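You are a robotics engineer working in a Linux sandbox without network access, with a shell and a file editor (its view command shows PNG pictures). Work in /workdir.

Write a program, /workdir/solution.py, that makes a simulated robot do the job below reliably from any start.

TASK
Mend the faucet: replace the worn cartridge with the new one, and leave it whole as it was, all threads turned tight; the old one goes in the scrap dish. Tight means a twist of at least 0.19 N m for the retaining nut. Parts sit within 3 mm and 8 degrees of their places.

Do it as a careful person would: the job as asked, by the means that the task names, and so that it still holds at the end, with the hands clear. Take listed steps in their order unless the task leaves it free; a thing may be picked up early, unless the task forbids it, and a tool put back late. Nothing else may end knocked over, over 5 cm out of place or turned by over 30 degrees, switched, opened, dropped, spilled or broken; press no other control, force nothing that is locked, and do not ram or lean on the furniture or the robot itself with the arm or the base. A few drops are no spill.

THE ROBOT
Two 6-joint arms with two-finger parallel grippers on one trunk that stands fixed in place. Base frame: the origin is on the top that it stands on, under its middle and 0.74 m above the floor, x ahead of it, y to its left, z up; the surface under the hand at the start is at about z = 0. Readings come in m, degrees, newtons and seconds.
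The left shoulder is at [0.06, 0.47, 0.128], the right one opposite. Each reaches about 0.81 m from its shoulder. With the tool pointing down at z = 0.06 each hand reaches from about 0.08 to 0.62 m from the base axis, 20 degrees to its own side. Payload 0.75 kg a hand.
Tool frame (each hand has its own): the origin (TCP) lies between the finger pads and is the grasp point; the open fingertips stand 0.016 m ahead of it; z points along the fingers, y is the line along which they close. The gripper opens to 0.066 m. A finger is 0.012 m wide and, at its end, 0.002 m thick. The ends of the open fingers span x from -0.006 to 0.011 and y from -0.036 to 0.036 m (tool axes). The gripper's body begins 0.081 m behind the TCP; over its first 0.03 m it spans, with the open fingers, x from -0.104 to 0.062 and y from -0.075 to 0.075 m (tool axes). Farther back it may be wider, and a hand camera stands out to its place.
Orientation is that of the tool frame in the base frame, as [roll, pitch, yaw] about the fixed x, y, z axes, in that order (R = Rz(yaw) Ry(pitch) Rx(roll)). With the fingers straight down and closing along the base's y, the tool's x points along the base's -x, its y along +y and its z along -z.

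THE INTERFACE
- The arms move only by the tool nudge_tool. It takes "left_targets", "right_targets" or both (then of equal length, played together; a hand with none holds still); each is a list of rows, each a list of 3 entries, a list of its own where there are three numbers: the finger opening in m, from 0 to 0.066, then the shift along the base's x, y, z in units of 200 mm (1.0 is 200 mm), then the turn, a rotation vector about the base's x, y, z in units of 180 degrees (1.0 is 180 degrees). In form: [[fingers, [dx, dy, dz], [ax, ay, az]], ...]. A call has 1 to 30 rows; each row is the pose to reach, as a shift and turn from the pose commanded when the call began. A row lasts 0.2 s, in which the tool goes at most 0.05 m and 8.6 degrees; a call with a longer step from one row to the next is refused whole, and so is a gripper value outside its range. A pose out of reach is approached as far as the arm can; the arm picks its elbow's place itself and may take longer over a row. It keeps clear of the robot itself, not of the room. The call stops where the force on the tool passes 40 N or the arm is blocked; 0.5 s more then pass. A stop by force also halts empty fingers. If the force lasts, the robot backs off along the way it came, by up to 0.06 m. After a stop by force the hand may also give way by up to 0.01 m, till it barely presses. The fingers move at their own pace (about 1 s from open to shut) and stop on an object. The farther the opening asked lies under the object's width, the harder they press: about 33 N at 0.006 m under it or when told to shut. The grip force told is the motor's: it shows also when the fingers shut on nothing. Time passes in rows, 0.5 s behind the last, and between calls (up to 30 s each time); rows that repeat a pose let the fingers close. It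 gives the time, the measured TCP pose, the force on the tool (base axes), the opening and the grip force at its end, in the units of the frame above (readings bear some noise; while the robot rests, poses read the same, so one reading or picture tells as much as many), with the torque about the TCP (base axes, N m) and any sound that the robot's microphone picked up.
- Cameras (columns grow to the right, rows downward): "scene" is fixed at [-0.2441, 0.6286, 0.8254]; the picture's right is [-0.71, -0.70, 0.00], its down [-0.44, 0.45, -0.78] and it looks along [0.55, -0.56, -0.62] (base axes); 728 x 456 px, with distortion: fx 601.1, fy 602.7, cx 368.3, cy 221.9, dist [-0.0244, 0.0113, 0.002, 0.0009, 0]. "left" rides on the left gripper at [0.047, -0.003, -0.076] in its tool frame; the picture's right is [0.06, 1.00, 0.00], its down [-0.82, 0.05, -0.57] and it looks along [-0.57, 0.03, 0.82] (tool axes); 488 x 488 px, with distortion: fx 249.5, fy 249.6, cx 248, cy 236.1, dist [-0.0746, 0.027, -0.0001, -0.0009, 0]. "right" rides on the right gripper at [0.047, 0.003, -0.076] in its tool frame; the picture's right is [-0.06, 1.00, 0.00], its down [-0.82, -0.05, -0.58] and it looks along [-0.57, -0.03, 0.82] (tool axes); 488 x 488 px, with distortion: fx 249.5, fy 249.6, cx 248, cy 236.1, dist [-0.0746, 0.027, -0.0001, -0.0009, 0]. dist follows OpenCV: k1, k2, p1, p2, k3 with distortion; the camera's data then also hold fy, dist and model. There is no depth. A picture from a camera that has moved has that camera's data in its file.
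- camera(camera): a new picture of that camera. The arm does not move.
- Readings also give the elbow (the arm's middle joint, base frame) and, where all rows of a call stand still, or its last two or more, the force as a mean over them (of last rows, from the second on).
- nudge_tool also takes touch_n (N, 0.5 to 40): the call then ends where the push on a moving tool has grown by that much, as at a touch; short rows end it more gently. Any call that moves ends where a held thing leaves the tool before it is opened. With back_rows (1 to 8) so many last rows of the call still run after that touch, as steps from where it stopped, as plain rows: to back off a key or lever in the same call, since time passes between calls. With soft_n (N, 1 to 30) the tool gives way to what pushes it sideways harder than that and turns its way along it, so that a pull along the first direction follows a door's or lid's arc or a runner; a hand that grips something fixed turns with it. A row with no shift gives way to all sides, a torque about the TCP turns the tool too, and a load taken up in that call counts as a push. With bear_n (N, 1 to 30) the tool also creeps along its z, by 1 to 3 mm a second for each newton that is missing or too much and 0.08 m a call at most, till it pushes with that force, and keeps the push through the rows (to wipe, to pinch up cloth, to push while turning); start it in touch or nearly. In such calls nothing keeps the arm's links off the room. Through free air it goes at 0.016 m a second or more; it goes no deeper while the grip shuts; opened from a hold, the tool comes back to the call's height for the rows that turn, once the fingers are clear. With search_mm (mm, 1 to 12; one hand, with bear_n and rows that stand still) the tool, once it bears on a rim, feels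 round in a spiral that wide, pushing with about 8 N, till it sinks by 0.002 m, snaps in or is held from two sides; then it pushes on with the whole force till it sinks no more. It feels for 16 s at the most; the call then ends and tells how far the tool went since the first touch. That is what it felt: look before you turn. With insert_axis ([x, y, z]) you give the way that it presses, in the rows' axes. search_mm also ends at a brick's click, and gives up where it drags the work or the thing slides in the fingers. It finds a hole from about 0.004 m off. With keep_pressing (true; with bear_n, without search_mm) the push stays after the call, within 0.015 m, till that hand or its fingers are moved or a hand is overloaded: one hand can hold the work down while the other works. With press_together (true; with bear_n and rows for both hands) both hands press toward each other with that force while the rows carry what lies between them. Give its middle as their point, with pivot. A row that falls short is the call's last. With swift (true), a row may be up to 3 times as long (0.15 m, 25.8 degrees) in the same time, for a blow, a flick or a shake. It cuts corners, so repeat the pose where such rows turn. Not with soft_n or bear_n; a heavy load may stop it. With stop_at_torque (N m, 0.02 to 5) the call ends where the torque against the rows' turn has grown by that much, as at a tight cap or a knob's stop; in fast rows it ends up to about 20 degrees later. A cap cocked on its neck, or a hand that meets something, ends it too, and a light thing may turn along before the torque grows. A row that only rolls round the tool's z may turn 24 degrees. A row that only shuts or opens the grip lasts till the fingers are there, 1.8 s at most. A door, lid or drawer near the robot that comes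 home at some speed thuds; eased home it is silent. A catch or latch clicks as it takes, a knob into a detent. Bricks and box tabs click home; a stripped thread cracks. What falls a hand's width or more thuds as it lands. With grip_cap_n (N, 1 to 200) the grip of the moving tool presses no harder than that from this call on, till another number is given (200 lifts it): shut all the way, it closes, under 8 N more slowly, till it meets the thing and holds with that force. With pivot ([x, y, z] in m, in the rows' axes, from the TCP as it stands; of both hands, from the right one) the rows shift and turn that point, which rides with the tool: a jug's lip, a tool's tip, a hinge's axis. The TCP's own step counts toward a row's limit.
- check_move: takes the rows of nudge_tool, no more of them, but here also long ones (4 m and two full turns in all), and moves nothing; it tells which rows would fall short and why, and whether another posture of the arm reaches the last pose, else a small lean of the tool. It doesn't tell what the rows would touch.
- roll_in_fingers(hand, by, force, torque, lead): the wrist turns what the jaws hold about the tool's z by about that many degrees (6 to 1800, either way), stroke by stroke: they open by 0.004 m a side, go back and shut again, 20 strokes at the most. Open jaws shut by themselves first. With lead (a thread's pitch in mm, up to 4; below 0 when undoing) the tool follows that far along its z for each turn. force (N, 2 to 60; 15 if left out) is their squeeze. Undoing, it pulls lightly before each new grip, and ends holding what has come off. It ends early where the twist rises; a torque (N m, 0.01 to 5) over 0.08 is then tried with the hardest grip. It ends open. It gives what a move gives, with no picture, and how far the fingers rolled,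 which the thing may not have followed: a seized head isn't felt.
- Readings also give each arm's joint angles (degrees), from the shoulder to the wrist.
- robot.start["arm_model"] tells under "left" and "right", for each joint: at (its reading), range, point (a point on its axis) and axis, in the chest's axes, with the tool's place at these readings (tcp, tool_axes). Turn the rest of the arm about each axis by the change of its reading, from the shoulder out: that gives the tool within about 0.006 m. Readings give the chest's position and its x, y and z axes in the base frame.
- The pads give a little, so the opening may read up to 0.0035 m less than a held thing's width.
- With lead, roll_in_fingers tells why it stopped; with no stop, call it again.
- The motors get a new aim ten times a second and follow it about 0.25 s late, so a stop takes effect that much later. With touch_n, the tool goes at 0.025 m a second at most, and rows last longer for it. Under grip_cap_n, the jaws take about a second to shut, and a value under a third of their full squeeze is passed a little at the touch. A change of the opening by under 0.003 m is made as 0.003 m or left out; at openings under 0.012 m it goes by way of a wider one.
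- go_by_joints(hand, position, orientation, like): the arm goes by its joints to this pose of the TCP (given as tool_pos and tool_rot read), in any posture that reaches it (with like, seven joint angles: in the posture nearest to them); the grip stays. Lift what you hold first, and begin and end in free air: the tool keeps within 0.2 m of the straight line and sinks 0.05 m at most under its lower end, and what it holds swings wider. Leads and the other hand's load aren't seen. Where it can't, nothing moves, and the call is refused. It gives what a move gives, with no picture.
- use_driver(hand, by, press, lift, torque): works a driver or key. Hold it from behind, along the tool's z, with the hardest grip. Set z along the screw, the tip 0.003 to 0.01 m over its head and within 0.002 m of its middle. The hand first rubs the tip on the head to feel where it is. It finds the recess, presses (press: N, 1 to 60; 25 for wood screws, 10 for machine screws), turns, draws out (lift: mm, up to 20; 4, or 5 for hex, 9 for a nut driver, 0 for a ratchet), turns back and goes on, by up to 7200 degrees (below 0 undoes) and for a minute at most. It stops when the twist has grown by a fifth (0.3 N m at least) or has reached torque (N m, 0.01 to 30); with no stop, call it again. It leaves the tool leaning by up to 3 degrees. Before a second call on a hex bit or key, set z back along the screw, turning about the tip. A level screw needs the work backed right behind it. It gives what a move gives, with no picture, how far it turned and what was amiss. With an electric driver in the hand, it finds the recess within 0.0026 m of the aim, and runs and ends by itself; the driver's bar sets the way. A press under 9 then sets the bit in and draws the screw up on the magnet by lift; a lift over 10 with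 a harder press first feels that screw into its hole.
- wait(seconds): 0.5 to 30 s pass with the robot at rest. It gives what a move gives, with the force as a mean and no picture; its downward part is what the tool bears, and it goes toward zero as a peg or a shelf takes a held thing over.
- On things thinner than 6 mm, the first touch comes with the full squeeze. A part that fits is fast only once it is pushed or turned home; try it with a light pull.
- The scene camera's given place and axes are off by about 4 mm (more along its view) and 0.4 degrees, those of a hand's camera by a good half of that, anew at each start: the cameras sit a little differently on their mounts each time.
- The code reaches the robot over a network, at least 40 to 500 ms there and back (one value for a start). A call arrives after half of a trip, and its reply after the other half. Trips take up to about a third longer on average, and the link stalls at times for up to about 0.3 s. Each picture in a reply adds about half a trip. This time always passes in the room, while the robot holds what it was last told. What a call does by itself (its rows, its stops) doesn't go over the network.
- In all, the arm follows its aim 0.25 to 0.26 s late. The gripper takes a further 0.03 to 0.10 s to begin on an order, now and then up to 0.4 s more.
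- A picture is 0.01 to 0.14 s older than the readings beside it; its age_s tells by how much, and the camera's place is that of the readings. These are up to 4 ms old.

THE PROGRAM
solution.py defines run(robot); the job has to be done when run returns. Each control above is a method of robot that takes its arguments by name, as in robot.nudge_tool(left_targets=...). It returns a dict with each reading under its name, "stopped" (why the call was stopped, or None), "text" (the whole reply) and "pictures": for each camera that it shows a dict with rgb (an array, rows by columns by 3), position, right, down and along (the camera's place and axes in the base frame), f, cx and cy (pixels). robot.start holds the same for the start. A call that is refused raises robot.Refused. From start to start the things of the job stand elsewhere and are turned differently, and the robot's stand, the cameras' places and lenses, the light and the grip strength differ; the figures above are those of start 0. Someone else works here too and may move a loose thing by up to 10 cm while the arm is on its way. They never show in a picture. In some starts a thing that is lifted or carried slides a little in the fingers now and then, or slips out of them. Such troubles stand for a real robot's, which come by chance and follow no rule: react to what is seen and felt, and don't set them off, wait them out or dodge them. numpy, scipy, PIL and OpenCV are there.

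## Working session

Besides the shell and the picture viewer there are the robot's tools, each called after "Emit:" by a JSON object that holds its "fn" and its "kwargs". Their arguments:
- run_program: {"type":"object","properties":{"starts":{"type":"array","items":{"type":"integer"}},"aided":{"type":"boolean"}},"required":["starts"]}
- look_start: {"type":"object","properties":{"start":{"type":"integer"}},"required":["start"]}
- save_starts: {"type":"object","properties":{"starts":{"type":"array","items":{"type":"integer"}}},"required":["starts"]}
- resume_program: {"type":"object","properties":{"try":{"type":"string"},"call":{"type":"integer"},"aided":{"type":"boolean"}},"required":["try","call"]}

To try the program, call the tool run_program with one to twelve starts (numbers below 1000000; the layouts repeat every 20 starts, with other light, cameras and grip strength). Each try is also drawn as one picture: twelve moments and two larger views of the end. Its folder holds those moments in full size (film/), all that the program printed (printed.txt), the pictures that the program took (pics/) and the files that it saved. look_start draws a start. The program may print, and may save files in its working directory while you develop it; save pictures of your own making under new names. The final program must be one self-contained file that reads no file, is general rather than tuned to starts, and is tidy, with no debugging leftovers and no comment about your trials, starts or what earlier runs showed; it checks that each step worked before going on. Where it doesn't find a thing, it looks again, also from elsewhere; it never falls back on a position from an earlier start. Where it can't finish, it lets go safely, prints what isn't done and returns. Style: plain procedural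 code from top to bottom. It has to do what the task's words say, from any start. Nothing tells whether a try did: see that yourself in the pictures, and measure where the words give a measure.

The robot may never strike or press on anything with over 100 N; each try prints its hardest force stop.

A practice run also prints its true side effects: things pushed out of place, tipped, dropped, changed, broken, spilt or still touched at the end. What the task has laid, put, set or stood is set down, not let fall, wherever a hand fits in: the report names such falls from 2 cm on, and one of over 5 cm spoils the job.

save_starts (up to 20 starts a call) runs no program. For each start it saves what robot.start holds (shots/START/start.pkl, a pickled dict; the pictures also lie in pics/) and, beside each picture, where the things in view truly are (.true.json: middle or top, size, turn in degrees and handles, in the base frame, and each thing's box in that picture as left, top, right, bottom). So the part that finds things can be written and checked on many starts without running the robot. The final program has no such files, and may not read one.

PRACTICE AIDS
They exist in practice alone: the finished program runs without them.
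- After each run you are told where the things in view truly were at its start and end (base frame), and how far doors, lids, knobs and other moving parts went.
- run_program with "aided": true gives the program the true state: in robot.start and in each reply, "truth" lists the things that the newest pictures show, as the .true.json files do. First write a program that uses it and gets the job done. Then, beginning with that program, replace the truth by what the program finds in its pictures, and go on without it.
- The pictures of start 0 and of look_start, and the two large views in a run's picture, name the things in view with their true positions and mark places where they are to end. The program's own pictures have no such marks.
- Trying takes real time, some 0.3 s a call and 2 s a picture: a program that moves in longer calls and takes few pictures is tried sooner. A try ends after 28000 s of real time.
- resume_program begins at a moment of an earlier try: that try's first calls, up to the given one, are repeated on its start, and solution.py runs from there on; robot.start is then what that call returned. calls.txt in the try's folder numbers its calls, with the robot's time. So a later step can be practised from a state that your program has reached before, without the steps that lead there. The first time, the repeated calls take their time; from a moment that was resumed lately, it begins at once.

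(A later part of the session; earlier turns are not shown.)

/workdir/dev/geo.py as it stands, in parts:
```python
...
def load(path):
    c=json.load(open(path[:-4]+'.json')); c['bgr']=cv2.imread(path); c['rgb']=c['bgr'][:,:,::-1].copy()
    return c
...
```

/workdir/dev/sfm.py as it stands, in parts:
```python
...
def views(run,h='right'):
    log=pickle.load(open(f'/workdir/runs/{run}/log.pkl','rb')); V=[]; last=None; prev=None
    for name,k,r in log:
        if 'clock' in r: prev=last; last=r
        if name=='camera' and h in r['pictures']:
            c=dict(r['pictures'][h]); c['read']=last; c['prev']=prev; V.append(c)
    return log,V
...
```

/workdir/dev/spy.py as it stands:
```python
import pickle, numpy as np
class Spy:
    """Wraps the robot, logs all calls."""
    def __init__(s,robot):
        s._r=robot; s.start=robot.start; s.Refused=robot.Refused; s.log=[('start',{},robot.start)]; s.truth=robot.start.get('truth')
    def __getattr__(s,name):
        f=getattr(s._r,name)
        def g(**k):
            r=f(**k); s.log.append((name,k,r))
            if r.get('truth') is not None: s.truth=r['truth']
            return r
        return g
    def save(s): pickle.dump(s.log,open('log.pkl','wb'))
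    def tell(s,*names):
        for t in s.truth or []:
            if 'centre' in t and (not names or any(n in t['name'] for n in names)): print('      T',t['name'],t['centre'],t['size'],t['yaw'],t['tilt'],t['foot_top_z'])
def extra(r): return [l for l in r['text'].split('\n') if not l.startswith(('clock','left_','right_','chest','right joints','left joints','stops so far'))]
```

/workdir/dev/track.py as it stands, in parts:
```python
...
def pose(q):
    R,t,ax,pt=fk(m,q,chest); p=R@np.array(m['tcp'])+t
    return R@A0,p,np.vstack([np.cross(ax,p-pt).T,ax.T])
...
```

View /workdir/v/a.png

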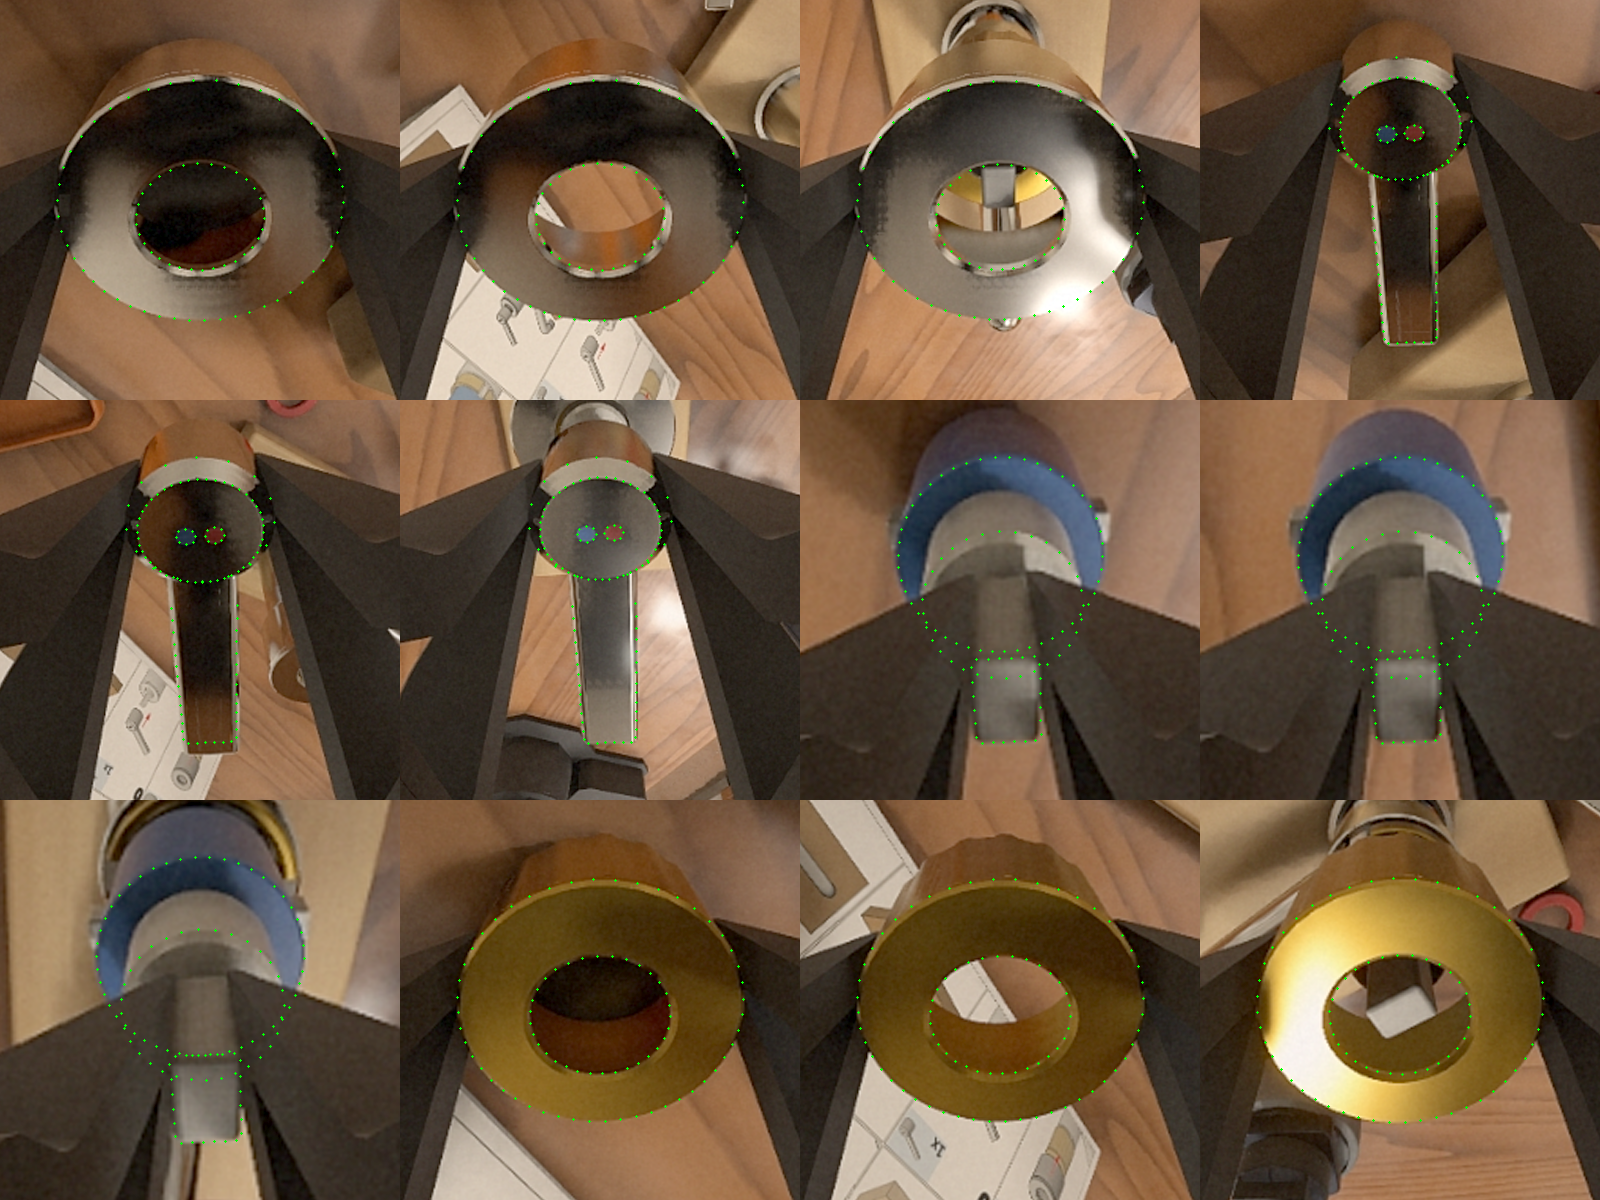

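```bash
cd /workdir; python3 - <<'E'
import pickle,numpy as np
np.set_printoptions(precision=4,suppress=True)
s=pickle.load(open('shots/0/start.pkl','rb')); m=s['arm_model']['right']
for k in m: print(k,np.array(m[k]).tolist())
for i in range(20):
    s=pickle.load(open('shots/%d/start.pkl'%i,'rb')); print(s['chest position'],end=' ')
E
mkdir -p dev/src; cat > dev/src/10_base.py <<'E'
"""Replaces the faucet's worn cartridge with the new one.

Each hand first calibrates its arm from its own pictures. The right hand takes the faucet apart
and puts it together again; the left one brings the new cartridge into the right one's reach.
Things are found by matching their edges in the hand cameras' pictures. Lengths are in metres.
"""
import cv2
import numpy as np
from scipy.optimize import least_squares
from scipy.spatial.transform import Rotation

UP = np.array([0.0, 0.0, 1.0])
JOINTS = [0, 1, 3, 4, 5, 6]                              # the readings that belong to real joints
BAND = np.radians([0.30, 0.48, 0.45, 0.09, 0.12, 0.28])  # how far friction lets each joint trail
GIVE = np.radians([0.30, 0.24, 0.24, 0.0, 0.0, 0.0])     # how far each joint yields to one N m
WRIST = 0.2                                              # from the TCP back to the wrist
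REACH = 0.59                                             # from the shoulder to the wrist, at most
OPEN = 0.066


# ---------------------------------------------------------------- poses: (rotation matrix, place)

def turn(vector):
    return cv2.Rodrigues(np.asarray(vector, float))[0]


def turn_between(new, old):
    return Rotation.from_matrix(new @ old.T).as_rotvec()


def yawed(yaw):
    return turn(UP * np.radians(yaw))


def yaw_of(rot):
    return np.degrees(np.arctan2(rot[1, 0], rot[0, 0]))


def down(yaw, lean=0.0):
    """Fingers down, the camera looking toward yaw; lean swings the fingers that way."""
    return yawed(yaw) @ turn([0, -np.radians(lean), 0]) @ np.diag([-1.0, 1.0, -1.0])


def chain(outer, inner):
    return outer[0] @ inner[0], outer[1] + outer[0] @ inner[1]


def undo(pose):
    return pose[0].T, -pose[0].T @ pose[1]


def raised(pose, height):
    return pose[0], pose[1] + UP * height


def square_up(matrix):
    u, _, v = np.linalg.svd(matrix)
    return u @ v


# ---------------------------------------------------------------- the arm's geometry

def read_pose(reply, hand):
    rot = Rotation.from_euler("xyz", reply[hand + "_tool_rot"], degrees=True).as_matrix()
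    return rot, np.array(reply[hand + "_tool_pos"], float)


def camera_pose(picture):
    axes = np.array([picture["right"], picture["down"], picture["along"]]).T
    return square_up(axes), np.array(picture["position"], float)


def make_arm(robot, hand):
    """All that is known of one arm and of what it has seen, in its own calibrated frame."""
    start = robot.start
    model, chest = start["arm_model"][hand], np.array(start["chest position"])
    axes = np.array(model["axis"])[JOINTS]
    arm = dict(robot=robot, hand=hand, axes=axes / np.linalg.norm(axes, axis=1, keepdims=True),
               points=np.array(model["point"])[JOINTS] + chest, at=np.radians(model["at"])[JOINTS],
               limits=np.radians(model["range"])[JOINTS], tcp=np.array(model["tcp"]) + chest,
               tool=square_up(np.array(model["tool_axes"]).T),
               camera=chain(undo(read_pose(start, hand)), camera_pose(start["pictures"][hand])),
               offset=np.zeros(6), mount=np.zeros(6), sag=np.zeros(6), table=0.0,
               opening=OPEN, push=0.0, held=None, things={})
    note(arm, start)
    arm["aim"] = arm["q"] + sag(arm, arm["q"])
    return arm


def forward(arm, q):
    """The tool's pose at these joint angles, and the Jacobian."""
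    rot, pos, axes, points = np.eye(3), np.zeros(3), [], []
    for axis, point, angle in zip(arm["axes"], arm["points"], q - arm["at"]):
        axes.append(rot @ axis)
        points.append(rot @ point + pos)
        rot = rot @ turn(axis * angle)
        pos = points[-1] - rot @ point
    tcp = rot @ arm["tcp"] + pos
    return rot @ arm["tool"], tcp, np.vstack([np.cross(axes, tcp - np.array(points)).T, np.array(axes).T])


def inverse(arm, pose, q):
    """Joint angles near q that give the pose, or None."""
    for _ in range(60):
        rot, pos, jacobian = forward(arm, q)
        miss = np.r_[pose[1] - pos, turn_between(pose[0], rot)]
        if np.abs(miss).max() < 1e-6:
            return q
        step = np.linalg.solve(jacobian.T @ jacobian + 1e-6 * np.eye(6), jacobian.T @ miss)
        q = q + step / max(1.0, np.abs(step).max() / 0.4)
    return None


def stretch(arm, rot, pos):
    """The wrist's distance from the shoulder."""
    return np.linalg.norm(pos - WRIST * rot[..., 2] - arm["points"][1], axis=-1)


def within_reach(arm, pose):
    """The pose, with the fingers leaning outward as far as it takes to reach it."""
    rot, pos = pose
    side = np.cross(pos - arm["points"][0], UP)
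    for _ in range(60):
        if stretch(arm, rot, pos) <= REACH + 0.005:
            break
        rot = turn(side / np.linalg.norm(side) * 0.015) @ rot
    return rot, pos


def solve(arm, pose):
    """The true joint angles for a pose, with the elbow up, or None."""
    way = pose[1] - WRIST * pose[0][:, 2] - arm["points"][0]
    q = np.array([np.arctan2(way[1], way[0]), 0.2, 1.4, 0.0, 1.5, 0.0])
    rot = forward(arm, q)[0]
    q[5] = np.radians(yaw_of(rot.T @ pose[0])) * np.sign(arm["axes"][5] @ arm["tool"][:, 2])
    q = inverse(arm, pose, q)
    if q is None:
        return None
    q[5] = (q[5] + np.pi) % (2 * np.pi) - np.pi
    return q if (abs(q - arm["limits"].mean(1)) < np.ptp(arm["limits"], axis=1) / 2 - 0.1).all() else None


def note(arm, reply):
    """Keeps a reply; the pose in it is read more finely than the joints."""
    q = np.radians(reply[arm["hand"] + "_joint angles"])[JOINTS]
    exact = inverse(arm, read_pose(reply, arm["hand"]), q)
    arm["reply"], arm["q"] = reply, q if exact is None else exact
    return reply


def reading(arm, name):
    return arm["reply"][arm["hand"] + "_" + name]


def tool(arm):
    return forward(arm, arm["q"] + arm["offset"])[:2]


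# ---------------------------------------------------------------- moving

def sag(arm, q):
    """How far the command has to lead the joints to bear the arm's weight."""
    reach = np.hypot(*(forward(arm, q)[1] - arm["points"][0])[:2])
    return arm["sag"] + np.radians([0, -0.65 - 3.5 * (reach - 0.33), -0.45, 0, 0, 0])


def play(arm, path, free=True, push=0.0, hold=0, **options):
    """Runs through true joint angles, each led by its friction, pushing down with push newtons.

    In free air, what the joints still miss corrects the sag. Tells whether the path was run whole.
    """
    for first in range(0, len(path), 26):
        part = [q - arm["offset"] for q in path[first:first + 26]]
        start, (rot0, pos0, jacobian), rows = arm["q"], forward(arm, arm["aim"]), []
        leads = BAND * np.clip(np.gradient([start] + part, axis=0)[1:] * len(part) / np.radians(0.1), -1, 1)
        for q, lead, force in zip(part, leads, np.linspace(arm["push"], push, len(part) + 1)[1:]):
            aim = q + sag(arm, q) + lead - GIVE * jacobian[2] * force
            rot, pos, _ = forward(arm, aim)
            rows.append(np.r_[(pos - pos0) / 0.2, turn_between(rot, rot0) / np.pi])
        lead_in = int(max(np.linalg.norm(rows[0][:3]) / 0.23, np.linalg.norm(rows[0][3:]) / 0.045))
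        rows = [rows[0] * (i + 1) / (lead_in + 1) for i in range(lead_in)] + rows + rows[-1:] * hold
        targets = [[arm["opening"], row[:3].tolist(), row[3:].tolist()] for row in rows]
        if note(arm, arm["robot"].nudge_tool(**{arm["hand"] + "_targets": targets}, **options))["stopped"]:
            arm["aim"], arm["push"] = arm["q"], 0.0
            return False
        arm["aim"], arm["push"] = aim, push
        if free:
            went, slack = arm["q"] - start, aim - arm["q"] - sag(arm, arm["q"])
            slid = (went * lead > 0) & (abs(went) > np.radians(0.15))
            arm["sag"] = arm["sag"] + np.where(slid, 0.4 * (slack - lead), 0.7 * (slack - np.clip(slack, -BAND, BAND)))
    return True


def move(arm, pose, step=0.02, **options):
    """Moves the tool along a straight line, step metres a row."""
    rot0, pos0 = tool(arm)
    spin = turn_between(pose[0], rot0)
    count = int(max(np.linalg.norm(pose[1] - pos0) / step, np.linalg.norm(spin) / np.radians(6))) + 1
    path = [arm["q"] + arm["offset"]]
    for part in np.arange(1, count + 1) / count:
        path.append(inverse(arm, within_reach(arm, (turn(spin * part) @ rot0, pos0 + (pose[1] - pos0) * part)), path[-1]))
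        if path[-1] is None:
            raise RuntimeError("a place is out of the %s arm's reach" % arm["hand"])
    return play(arm, path[1:], **options)


def sweep(arm, start, end):
    """Evenly spaced joint angles from start to end, near enough to each other for rows."""
    poses = [forward(arm, q) for q in np.linspace(start, end, 9)]
    pace = max(max(np.linalg.norm(b[1] - a[1]) / 0.03, np.linalg.norm(turn_between(b[0], a[0])) / np.radians(7))
               for a, b in zip(poses, poses[1:]))
    return list(np.linspace(start, end, int(8 * pace) + 2)[1:])


def settle(arm, pose, within=0.0008):
    """Works the tool onto a nearby pose; joints that would only stick are left alone."""
    weight = np.array([1, 1, 0.5, 0.05, 0.05, 0.05])
    for _ in range(5):
        q = arm["q"] + arm["offset"]
        rot, pos, jacobian = forward(arm, q)
        miss = np.r_[pose[1] - pos, turn_between(pose[0], rot)]
        if np.linalg.norm(miss[:2]) < within and abs(miss[2]) < 2 * within and np.linalg.norm(miss[3:]) < 20 * within:
            return
        if np.linalg.norm(miss[:3]) > 0.008 or np.linalg.norm(miss[3:]) > 0.05:
            return
        loose = abs(np.linalg.solve(jacobian, miss)) > np.radians([0.2, 0.3, 0.35, 0, 0, 0.4])
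        q[loose] += np.linalg.lstsq(jacobian[:, loose] * weight[:, None], miss * weight, rcond=None)[0]
        play(arm, [q], hold=1)


def fingers(arm, opening):
    """Opens or shuts the fingers and tells their width."""
    arm["opening"] = opening
    note(arm, arm["robot"].nudge_tool(**{arm["hand"] + "_targets": [[opening, [0, 0, 0], [0, 0, 0]]] * 3}))
    return reading(arm, "width")


# ---------------------------------------------------------------- pictures and calibration

def look(arm):
    picture = arm["robot"].camera(camera=arm["hand"])["pictures"][arm["hand"]]
    exact = inverse(arm, chain(camera_pose(picture), undo(arm["camera"])), arm["q"])
    view = dict(rgb=picture["rgb"], q=arm["q"] if exact is None else exact,
                dist=np.array(picture.get("dist", np.zeros(5)), float),
                lens=np.array([[picture["f"], 0, picture["cx"]], [0, picture.get("fy", picture["f"]), picture["cy"]], [0, 0, 1]]))
    view["rot"], view["pos"] = true_camera(arm, view["q"])
    return view


def true_camera(arm, q):
    rot, pos = arm["camera"]
    return chain(forward(arm, q + arm["offset"]), (rot @ turn(arm["mount"][:3]), pos + arm["mount"][3:]))


def project(view, points):
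    local = (points - view["pos"]) @ view["rot"]
    k1, k2, p1, p2, k3 = view["dist"]
    depth = np.maximum(local[..., 2], 1e-3)
    x, y = local[..., 0] / depth, local[..., 1] / depth
    r = np.minimum(x * x + y * y, 3.0)
    gain = 1 + r * (k1 + r * (k2 + r * k3))
    flat = np.stack([x * gain + 2 * p1 * x * y + p2 * (r + 2 * x * x), y * gain + 2 * p2 * x * y + p1 * (r + 2 * y * y)], -1)
    return flat * view["lens"].diagonal()[:2] + view["lens"][:2, 2]


def camera_rays(view, pixels):
    pixels = np.asarray(pixels, float).reshape(-1, 1, 2)
    flat = cv2.undistortPointsIter(pixels, view["lens"], view["dist"], None, None, (3, 20, 1e-8)).reshape(-1, 2)
    rays = np.c_[flat, np.ones(len(flat))]
    return rays / np.linalg.norm(rays, axis=1, keepdims=True)


def match_views(views):
    """Pairs of rays that show the same spot: first view, second view, first ray, second ray."""
    bright = np.median([view["rgb"].max(2) for view in views], 0)
    no_fingers = cv2.erode((bright > 0.45 * np.percentile(bright, 75)).astype(np.uint8), np.ones((9, 9)))
    sift = cv2.SIFT_create(2000, contrastThreshold=0.01, enable_precise_upscale=True)
    found, pairs = [], []
    for view in views:
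        spots, codes = sift.detectAndCompute(cv2.cvtColor(view["rgb"], cv2.COLOR_RGB2GRAY), no_fingers)
        found.append((camera_rays(view, [spot.pt for spot in spots]), np.sqrt(codes / codes.sum(1, keepdims=True))))
    for i, (rays_a, codes_a) in enumerate(found):
        for j, (rays_b, codes_b) in enumerate(found[:i]):
            gap = np.sqrt(np.maximum(2 - 2 * codes_a @ codes_b.T, 0))
            best, two = gap.argmin(1), np.partition(gap, 1, axis=1)
            a = np.flatnonzero((two[:, 0] < 0.75 * two[:, 1]) & (gap.argmin(0)[best] == np.arange(len(best))))
            pairs.append(np.c_[np.full(len(a), i), np.full(len(a), j), rays_a[a], rays_b[best[a]]])
    pairs = np.vstack(pairs)
    return pairs[:, 0].astype(int), pairs[:, 1].astype(int), pairs[:, 2:5], pairs[:, 5:]


def calibrate(arm, views):
    """Fits the joints' offsets, the camera's mount and the table's height to overlapping views."""
    first, second, rays_a, rays_b = match_views(views)

    def misses(x):
        arm["offset"], arm["mount"], arm["table"] = np.r_[0, x[:5]], x[5:11], x[11]
        rot, pos = map(np.array, zip(*[true_camera(arm, view["q"]) for view in views]))
        a, b = np.einsum("nij,nj->ni", rot[first], rays_a), np.einsum("nij,nj->ni", rot[second], rays_b)
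        base = pos[second] - pos[first]
        plane_a, plane_b = np.cross(base, a), np.cross(base, b)
        across = (plane_a * b).sum(1) / np.sqrt((plane_a ** 2).sum(1) + (plane_b ** 2).sum(1))
        spot = pos[first] + a * (x[11] - pos[first, 2:]) / np.minimum(a[:, 2:], -0.05) - pos[second]
        along = (np.cross(b, spot) * plane_b).sum(1) / np.linalg.norm(spot, axis=1) / np.linalg.norm(plane_b, axis=1)
        return 250 * across, 180 * along, np.maximum(a[:, 2], b[:, 2]) < -0.5

    spread = np.r_[np.radians([0.7, 0.7, 4, 0.7, 4, 0.25, 0.25, 0.25]), 0.002, 0.002, 0.002, 0.01]
    x = np.zeros(12)
    for scale, flat in [(4, 0), (2, 0), (1, 0), (0.5, 0), (0.4, 4), (0.4, 2), (0.4, 1), (0.3, 0.6), (0.3, 0.4), (0.3, 0.4)]:
        across, along, steep = misses(x)
        weight = 1 / (1 + (across / scale) ** 2 / 4)
        on_table = steep * weight / (1 + (along / flat) ** 2 / 4) / flat if flat else 0 * weight

        def cost(y):
            across, along, _ = misses(y * spread)
            return np.r_[across * weight / scale / 2, along * on_table / 2, y]

        x = least_squares(cost, x / spread, max_nfev=4).x * spread
    across, along, steep = misses(x)
    for view in views:
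        view["rot"], view["pos"] = true_camera(arm, view["q"])
    return int((abs(across) < 0.7).sum()), int((steep & (abs(across) < 0.7) & (abs(along) < 0.8)).sum())
E
cat > solution.py <<'E'
import sys,pickle; sys.path.insert(0,'/workdir/dev')
from spy import *
exec(open('/workdir/dev/src/10_base.py').read())
np.set_printoptions(precision=2,suppress=True,linewidth=200)
def go(arm,x,y,z,yaw,lean):
    q=solve(arm,within_reach(arm,(down(yaw,lean),np.array([x,y,z])))); ok=play(arm,sweep(arm,arm['q']+arm['offset'],q))
    if not ok: print('stopped',arm['reply']['stopped'])
def run(robot):
    robot=Spy(robot); R=make_arm(robot,'right'); L=make_arm(robot,'left'); out={}; T={}
    go(L,0.27,0.42,0.28,0,0)
    for arm,poses in ((R,[(0.28,-0.36,0.27,-30,-10),(0.2,-0.3,0.27,20,10),(0.3,-0.2,0.27,0,0),(0.27,-0.06,0.25,10,10),(0.18,-0.06,0.25,60,-10),(0.17,-0.17,0.25,90,10),(0.3,-0.1,0.25,140,-10),(0.34,-0.27,0.25,100,-15),(0.3,-0.3,0.15,50,0),(0.22,-0.33,0.14,-10,10),(0.27,-0.42,0.28,0,0)]),
                      (L,[(0.28,0.3,0.26,0,-15),(0.2,0.28,0.24,-40,10),(0.3,0.2,0.26,-60,-15),(0.24,0.16,0.25,-100,0),(0.32,0.3,0.18,-130,-10),(0.25,0.3,0.16,-70,10),(0.2,0.3,0.15,-10,0)])):
        V=[]
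        for p in poses:
            go(arm,*p); V.append(look(arm))
            for t in robot.truth:
                if 'centre' in t: T[t['name']]=t
        print(calibrate(arm,V),np.degrees(arm['offset']),arm['mount'][3:]*1000,'table %.1f'%(arm['table']*1000))
        out[arm['hand']]=(dict(arm,robot=None,reply=None),V)
    pickle.dump((out,T),open('survey.pkl','wb'))
E
```

```text
at [5.48, -10.37, 0.0, 90.76, 0.03, 100.74, 5.37]
range [[-175.0, 175.0], [-104.0, 70.0], [0.0, 0.0], [2.0, 178.0], [-175.0, 175.0], [-105.0, 126.0], [-175.0, 175.0]]
point [[0.06, -0.47, -0.048], [0.06, -0.47, 0.0], [0.06, -0.47, 0.0], [0.0646, -0.4696, 0.3059], [0.2609, -0.4507, 0.3393], [0.359, -0.4413, 0.3559], [0.3569, -0.4414, 0.2512]]
axis [[0.0, 0.0, 1.0], [-0.0956, 0.9954, 0.0], [0.0, 0.0, 0.0], [-0.0956, 0.9954, 0.0], [0.9814, 0.0942, 0.167], [-0.0957, 0.9954, 0.0006], [-0.0197, -0.0013, -0.9998]]
slides [False, False, False, False, False, False, False]
tcp [0.3551, -0.4416, 0.1562]
tool_axes [[-0.9998, -0.0012, 0.0189], [-0.0013, 1.0, -0.0013], [-0.0189, -0.0013, -0.9998]]
[0.0, -0.0002, 0.1279] [-0.0, -0.0, 0.128] [-0.0001, -0.0, 0.1281] [-0.0001, 0.0001, 0.1278] [0.0, -0.0002, 0.1281] [0.0, -0.0001, 0.128] [0.0001, 0.0001, 0.1282] [-0.0001, -0.0001, 0.128] [-0.0001, -0.0001, 0.1279] [-0.0001, 0.0, 0.1281] [-0.0, 0.0001, 0.1279] [-0.0001, 0.0, 0.128] [0.0002, 0.0001, 0.1282] [-0.0, -0.0, 0.128] [0.0001, 0.0002, 0.1281] [0.0001, -0.0001, 0.128] [-0.0001, -0.0002, 0.1279] [-0.0, 0.0001, 0.128] [0.0001, -0.0001, 0.128] [-0.0001, -0.0001, 0.1281] 
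```

Emit:
{"fn": "run_program", "kwargs": {"starts": [0,1,2,3,4,5,6,7,8,9], "aided": true}}

```text
start 0: the program ran to its end; ended at 61 s after 37 calls; force stops 0; side effects: none; picture: runs/022_start0/film.png
truly, at the start (base frame, m): faucet body middle [0.183, -0.034, 0.065], turned -61.0 degrees; new cartridge middle [0.241, 0.24, 0.042], turned -70.0 degrees; chrome shroud middle [0.207, -0.078, 0.143], turned -61.0 degrees; faucet handle middle [0.193, -0.053, 0.189], turned -61.0 degrees; scrap dish top [0.297, -0.31, 0.004], turned -111.0 degrees; scrap dish middle [0.297, -0.31, 0.014], turned -111.0 degrees
truly, at the end (base frame, m): faucet body middle [0.183, -0.034, 0.065], turned -61.0 degrees; new cartridge middle [0.241, 0.24, 0.042], turned -70.0 degrees; chrome shroud middle [0.207, -0.078, 0.143], turned -61.0 degrees; faucet handle middle [0.193, -0.053, 0.189], turned -61.0 degrees; scrap dish top [0.297, -0.31, 0.004], turned -111.0 degrees; scrap dish middle [0.297, -0.31, 0.014], turned -111.0 degrees; faucet leaflet middle [0.505, -0.005, 0.133], turned -93.0 degrees
stopped stopped in row 8 (right hand): the arm was blocked (upper arm on something outside); the commanded pose is now the measured one
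stopped stopped in row 9 (right hand): the arm was blocked (upper arm on something outside); the commanded pose is now the measured one
(765, 428) [ 0.    0.41 -0.54 -3.39 -0.18 -3.23] [-0.89 -2.44  0.2 ] table 0.4
(456, 169) [ 0.    0.1  -0.45 -1.2   0.46 -2.34] [ 0.25  0.03 -1.98] table 0.5

start 1: the program ran to its end; ended at 45 s after 37 calls; force stops 0; side effects: none; picture: runs/022_start1/film.png
truly, at the start (base frame, m): faucet body middle [0.2, -0.093, 0.065], turned -45.0 degrees; new cartridge middle [0.275, 0.202, 0.042], turned -104.0 degrees; chrome shroud middle [0.236, -0.128, 0.143], turned -45.0 degrees; faucet handle middle [0.215, -0.108, 0.189], turned -45.0 degrees; worn cartridge middle [0.236, -0.128, 0.147], turned -45.0 degrees; scrap dish top [0.263, -0.327, 0.004], turned -77.0 degrees; scrap dish middle [0.263, -0.327, 0.014], turned -77.0 degrees
truly, at the end (base frame, m): faucet body middle [0.2, -0.093, 0.065], turned -45.0 degrees; new cartridge middle [0.275, 0.202, 0.042], turned -104.0 degrees; chrome shroud middle [0.236, -0.128, 0.143], turned -45.0 degrees; faucet handle middle [0.215, -0.108, 0.189], turned -45.0 degrees; worn cartridge middle [0.236, -0.128, 0.147], turned -45.0 degrees; scrap dish top [0.263, -0.327, 0.004], turned -77.0 degrees; scrap dish middle [0.263, -0.327, 0.014], turned -77.0 degrees; faucet leaflet middle [0.496, -0.003, 0.133], turned -83.0 degrees
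stopped stopped in row 8 (right hand): the arm was blocked (upper arm on something outside); the commanded pose is now the measured one
stopped stopped in row 9 (right hand): the arm was blocked (upper arm on something outside); the commanded pose is now the measured one
(560, 132) [ 0.   -0.03  0.    2.18  2.22  4.18] [ 0.04 -1.09 -0.55] table -1.0
(264, 90) [ 0.   -0.09 -0.25 -5.79 -1.9  -0.34] [ 0.93  1.31 -0.8 ] table -0.7

start 2: the program ran to its end; ended at 49 s after 37 calls; force stops 0; side effects: none; picture: runs/022_start2/film.png
truly, at the start (base frame, m): faucet body middle [0.144, -0.015, 0.065], turned -83.0 degrees; new cartridge middle [0.242, 0.255, 0.042], turned -90.0 degrees; chrome shroud middle [0.15, -0.064, 0.143], turned -83.0 degrees; faucet handle middle [0.147, -0.036, 0.189], turned -83.0 degrees; worn cartridge middle [0.15, -0.064, 0.147], turned -83.0 degrees; scrap dish top [0.259, -0.313, 0.004], turned -73.0 degrees; scrap dish middle [0.259, -0.313, 0.014], turned -73.0 degrees
truly, at the end (base frame, m): faucet body middle [0.144, -0.015, 0.065], turned -83.0 degrees; new cartridge middle [0.242, 0.255, 0.042], turned -90.0 degrees; chrome shroud middle [0.15, -0.064, 0.143], turned -83.0 degrees; faucet handle middle [0.147, -0.036, 0.189], turned -83.0 degrees; worn cartridge middle [0.15, -0.064, 0.147], turned -83.0 degrees; scrap dish top [0.259, -0.313, 0.004], turned -73.0 degrees; scrap dish middle [0.259, -0.313, 0.014], turned -73.0 degrees; faucet leaflet middle [0.484, 0.002, 0.133], turned -98.0 degrees
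stopped stopped in row 9 (right hand): the arm was blocked (upper arm on something outside); the commanded pose is now the measured one
stopped stopped in row 9 (right hand): the arm was blocked (upper arm on something outside); the commanded pose is now the measured one
(1293, 708) [ 0.    0.13  0.2  -1.43  0.87  2.14] [ 1.24 -1.53 -1.67] table -0.5
(662, 333) [ 0.   -0.3  -0.18 -4.65  0.33 -1.  ] [-0.01 -0.24  0.05] table 2.7

start 3: the program ran to its end; ended at 50 s after 37 calls; force stops 0; side effects: none; picture: runs/022_start3/film.png
truly, at the start (base frame, m): faucet body middle [0.236, 0.026, 0.065], turned -69.0 degrees; new cartridge middle [0.349, 0.214, 0.042], turned -100.0 degrees; chrome shroud middle [0.253, -0.021, 0.143], turned -69.0 degrees; faucet handle middle [0.243, 0.006, 0.189], turned -69.0 degrees; worn cartridge middle [0.253, -0.021, 0.147], turned -69.0 degrees; scrap dish top [0.358, -0.317, 0.004], turned -75.0 degrees; scrap dish middle [0.358, -0.317, 0.014], turned -75.0 degrees; faucet leaflet middle [0.6, -0.022, 0.133], turned -91.0 degrees
truly, at the end (base frame, m): faucet body middle [0.236, 0.026, 0.065], turned -69.0 degrees; new cartridge middle [0.349, 0.214, 0.042], turned -100.0 degrees; chrome shroud middle [0.253, -0.021, 0.143], turned -69.0 degrees; faucet handle middle [0.243, 0.006, 0.189], turned -69.0 degrees; scrap dish top [0.358, -0.317, 0.004], turned -75.0 degrees; scrap dish middle [0.358, -0.317, 0.014], turned -75.0 degrees
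stopped stopped in row 8 (right hand): the arm was blocked (upper arm on something outside); the commanded pose is now the measured one
stopped stopped in row 9 (right hand): the arm was blocked (upper arm on something outside); the commanded pose is now the measured one
(1632, 903) [ 0.   -0.28 -0.04 -0.94  0.3   0.02] [-3.53 -0.06 -0.4 ] table 1.4
(782, 465) [ 0.    0.24 -0.1   4.45  1.54 -3.17] [ 1.06  2.41 -0.99] table -2.9

start 4: the program ran to its end; ended at 54 s after 37 calls; force stops 0; side effects: none; picture: runs/022_start4/film.png
truly, at the start (base frame, m): faucet body middle [0.224, 0.029, 0.065], turned -162.0 degrees; new cartridge middle [0.253, 0.204, 0.042], turned -69.0 degrees; chrome shroud middle [0.177, 0.014, 0.143], turned -162.0 degrees; faucet handle middle [0.204, 0.022, 0.189], turned -162.0 degrees; worn cartridge middle [0.177, 0.014, 0.147], turned -162.0 degrees; scrap dish top [0.282, -0.329, 0.004], turned -91.0 degrees; faucet leaflet middle [0.515, -0.004, 0.133], turned -88.0 degrees; scrap dish middle [0.282, -0.329, 0.014], turned -91.0 degrees
truly, at the end (base frame, m): faucet body middle [0.224, 0.029, 0.065], turned -162.0 degrees; new cartridge middle [0.253, 0.204, 0.042], turned -69.0 degrees; chrome shroud middle [0.177, 0.014, 0.143], turned -162.0 degrees; faucet handle middle [0.204, 0.022, 0.189], turned -162.0 degrees; worn cartridge middle [0.177, 0.014, 0.147], turned -162.0 degrees; scrap dish top [0.282, -0.329, 0.004], turned -91.0 degrees; scrap dish middle [0.282, -0.329, 0.014], turned -91.0 degrees; faucet leaflet middle [0.515, -0.004, 0.133], turned -88.0 degrees
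stopped stopped in row 8 (right hand): the arm was blocked (upper arm on something outside); the commanded pose is now the measured one
stopped stopped in row 9 (right hand): the arm was blocked (upper arm on something outside); the commanded pose is now the measured one
(729, 289) [ 0.   -0.56  0.19 -1.89  3.06  0.24] [ 2.9  -0.18  0.13] table 3.4
(387, 135) [ 0.    0.05 -0.06 -1.48  1.28 -5.12] [-2.71  0.05  1.88] table 0.6

start 5: the program ran to its end; ended at 45 s after 37 calls; force stops 0; side effects: none; picture: runs/022_start5/film.png
truly, at the start (base frame, m): faucet body middle [0.2, -0.072, 0.065], turned -69.0 degrees; new cartridge middle [0.281, 0.153, 0.042], turned -69.0 degrees; chrome shroud middle [0.219, -0.118, 0.143], turned -69.0 degrees; faucet handle middle [0.208, -0.091, 0.189], turned -69.0 degrees; scrap dish top [0.259, -0.388, 0.004], turned -70.0 degrees; scrap dish middle [0.259, -0.388, 0.014], turned -70.0 degrees; faucet leaflet middle [0.49, -0.059, 0.133], turned -95.0 degrees
truly, at the end (base frame, m): faucet body middle [0.2, -0.072, 0.065], turned -69.0 degrees; new cartridge middle [0.281, 0.153, 0.042], turned -69.0 degrees; chrome shroud middle [0.219, -0.118, 0.143], turned -69.0 degrees; faucet handle middle [0.208, -0.091, 0.189], turned -69.0 degrees; scrap dish top [0.259, -0.388, 0.004], turned -70.0 degrees; scrap dish middle [0.259, -0.388, 0.014], turned -70.0 degrees
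(1322, 713) [ 0.   -0.52 -0.62  3.37  0.22  0.87] [ 1.23 -0.36 -0.7 ] table 2.3
(483, 182) [ 0.   -0.16 -0.21  1.42 -0.41  0.62] [-2.11 -1.37  4.15] table -0.3

start 6: the program ran to its end; ended at 63 s after 37 calls; force stops 0; side effects: none; picture: runs/022_start6/film.png
truly, at the start (base frame, m): faucet body middle [0.164, -0.033, 0.065], turned -105.0 degrees; new cartridge middle [0.307, 0.22, 0.042], turned -75.0 degrees; chrome shroud middle [0.151, -0.081, 0.143], turned -105.0 degrees; faucet handle middle [0.158, -0.053, 0.189], turned -105.0 degrees; scrap dish top [0.312, -0.345, 0.004], turned -109.0 degrees; scrap dish middle [0.312, -0.345, 0.014], turned -109.0 degrees
truly, at the end (base frame, m): faucet body middle [0.164, -0.033, 0.065], turned -105.0 degrees; new cartridge middle [0.307, 0.22, 0.042], turned -75.0 degrees; chrome shroud middle [0.151, -0.081, 0.143], turned -105.0 degrees; faucet handle middle [0.158, -0.053, 0.189], turned -105.0 degrees; scrap dish top [0.312, -0.345, 0.004], turned -109.0 degrees; scrap dish middle [0.312, -0.345, 0.014], turned -109.0 degrees
stopped stopped in row 8 (right hand): the arm was blocked (upper arm on something outside); the commanded pose is now the measured one
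stopped stopped in row 9 (right hand): the arm was blocked (upper arm on something outside); the commanded pose is now the measured one
(1179, 496) [ 0.   -0.28  0.41  0.47 -1.95  0.25] [-0.53 -0.3   4.02] table -0.2
(340, 79) [ 0.    0.44 -0.09 -3.88 -0.61  3.42] [ 1.16 -0.39  0.04] table -0.6

start 7: the program ran to its end; ended at 43 s after 37 calls; force stops 0; side effects: none; picture: runs/022_start7/film.png
truly, at the start (base frame, m): faucet body middle [0.203, 0.03, 0.065], turned -72.0 degrees; new cartridge middle [0.238, 0.203, 0.042], turned -81.0 degrees; chrome shroud middle [0.218, -0.018, 0.143], turned -72.0 degrees; faucet handle middle [0.209, 0.009, 0.189], turned -72.0 degrees; worn cartridge middle [0.218, -0.018, 0.147], turned -72.0 degrees; scrap dish top [0.283, -0.336, 0.004], turned -87.0 degrees; scrap dish middle [0.283, -0.336, 0.014], turned -87.0 degrees; faucet leaflet middle [0.505, -0.026, 0.133], turned -86.0 degrees
truly, at the end (base frame, m): faucet body middle [0.203, 0.03, 0.065], turned -72.0 degrees; new cartridge middle [0.238, 0.203, 0.042], turned -81.0 degrees; chrome shroud middle [0.218, -0.018, 0.143], turned -72.0 degrees; faucet handle middle [0.209, 0.009, 0.189], turned -72.0 degrees; worn cartridge middle [0.218, -0.018, 0.147], turned -72.0 degrees; scrap dish top [0.283, -0.336, 0.004], turned -87.0 degrees; scrap dish middle [0.283, -0.336, 0.014], turned -87.0 degrees; faucet leaflet middle [0.505, -0.026, 0.133], turned -86.0 degrees
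stopped stopped in row 8 (right hand): the arm was blocked (upper arm on something outside); the commanded pose is now the measured one
stopped stopped in row 9 (right hand): the arm was blocked (upper arm on something outside); the commanded pose is now the measured one
(1135, 500) [ 0.    0.05  0.25 -0.17  1.01  2.45] [-1.35  1.05  0.18] table -1.5
(358, 124) [ 0.   -0.19  0.12 -1.47 -0.11 -1.37] [ 0.69 -1.08  0.1 ] table 0.3

start 8: the program ran to its end; ended at 46 s after 37 calls; force stops 0; side effects: none; picture: runs/022_start8/film.png
truly, at the start (base frame, m): faucet body middle [0.205, -0.01, 0.065], turned -115.0 degrees; new cartridge middle [0.262, 0.234, 0.042], turned -96.0 degrees; chrome shroud middle [0.184, -0.055, 0.143], turned -115.0 degrees; faucet handle middle [0.196, -0.029, 0.189], turned -115.0 degrees; worn cartridge middle [0.184, -0.055, 0.147], turned -115.0 degrees; scrap dish top [0.3, -0.323, 0.004], turned -123.0 degrees; scrap dish middle [0.3, -0.323, 0.014], turned -123.0 degrees; faucet leaflet middle [0.483, 0.001, 0.133], turned -80.0 degrees
truly, at the end (base frame, m): faucet body middle [0.205, -0.01, 0.065], turned -115.0 degrees; new cartridge middle [0.262, 0.234, 0.042], turned -96.0 degrees; chrome shroud middle [0.184, -0.055, 0.143], turned -115.0 degrees; faucet handle middle [0.196, -0.029, 0.189], turned -115.0 degrees; worn cartridge middle [0.184, -0.055, 0.147], turned -115.0 degrees; scrap dish top [0.3, -0.323, 0.004], turned -123.0 degrees; scrap dish middle [0.3, -0.323, 0.014], turned -123.0 degrees; faucet leaflet middle [0.483, 0.001, 0.133], turned -80.0 degrees
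stopped stopped in row 8 (right hand): the arm was blocked (upper arm on something outside); the commanded pose is now the measured one
stopped stopped in row 9 (right hand): the arm was blocked (upper arm on something outside); the commanded pose is now the measured one
(953, 360) [ 0.    0.17 -0.19  1.31 -0.75 -3.87] [-0.51  2.22  0.39] table -0.8
(246, 79) [ 0.   -0.02 -0.16 -1.44  2.03 -2.17] [ 1.36 -0.14 -1.84] table 0.4

start 9: the program ran to its end; ended at 52 s after 37 calls; force stops 0; side effects: none; picture: runs/022_start9/film.png
truly, at the start (base frame, m): faucet body middle [0.175, -0.061, 0.065], turned -108.0 degrees; new cartridge middle [0.208, 0.238, 0.042], turned -62.0 degrees; chrome shroud middle [0.16, -0.109, 0.143], turned -108.0 degrees; faucet handle middle [0.169, -0.081, 0.189], turned -108.0 degrees; worn cartridge middle [0.16, -0.109, 0.147], turned -108.0 degrees; scrap dish top [0.242, -0.327, 0.004], turned -64.0 degrees; scrap dish middle [0.242, -0.327, 0.014], turned -64.0 degrees
truly, at the end (base frame, m): faucet body middle [0.175, -0.061, 0.065], turned -108.0 degrees; new cartridge middle [0.208, 0.238, 0.042], turned -62.0 degrees; chrome shroud middle [0.16, -0.109, 0.143], turned -108.0 degrees; faucet handle middle [0.169, -0.081, 0.189], turned -108.0 degrees; worn cartridge middle [0.16, -0.109, 0.147], turned -108.0 degrees; scrap dish top [0.242, -0.327, 0.004], turned -64.0 degrees; scrap dish middle [0.242, -0.327, 0.014], turned -64.0 degrees; faucet leaflet middle [0.437, -0.009, 0.133], turned -90.0 degrees
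stopped stopped in row 8 (right hand): the arm was blocked (upper arm on something outside); the commanded pose is now the measured one
stopped stopped in row 9 (right hand): the arm was blocked (upper arm on something outside); the commanded pose is now the measured one
(606, 121) [ 0.    0.04 -0.09 -3.25  1.09  3.53] [-4.12  1.28 -1.64] table 2.1
(419, 262) [ 0.    0.26 -0.51 -1.77 -1.27 -2.61] [0.14 3.35 0.51] table -0.5
```

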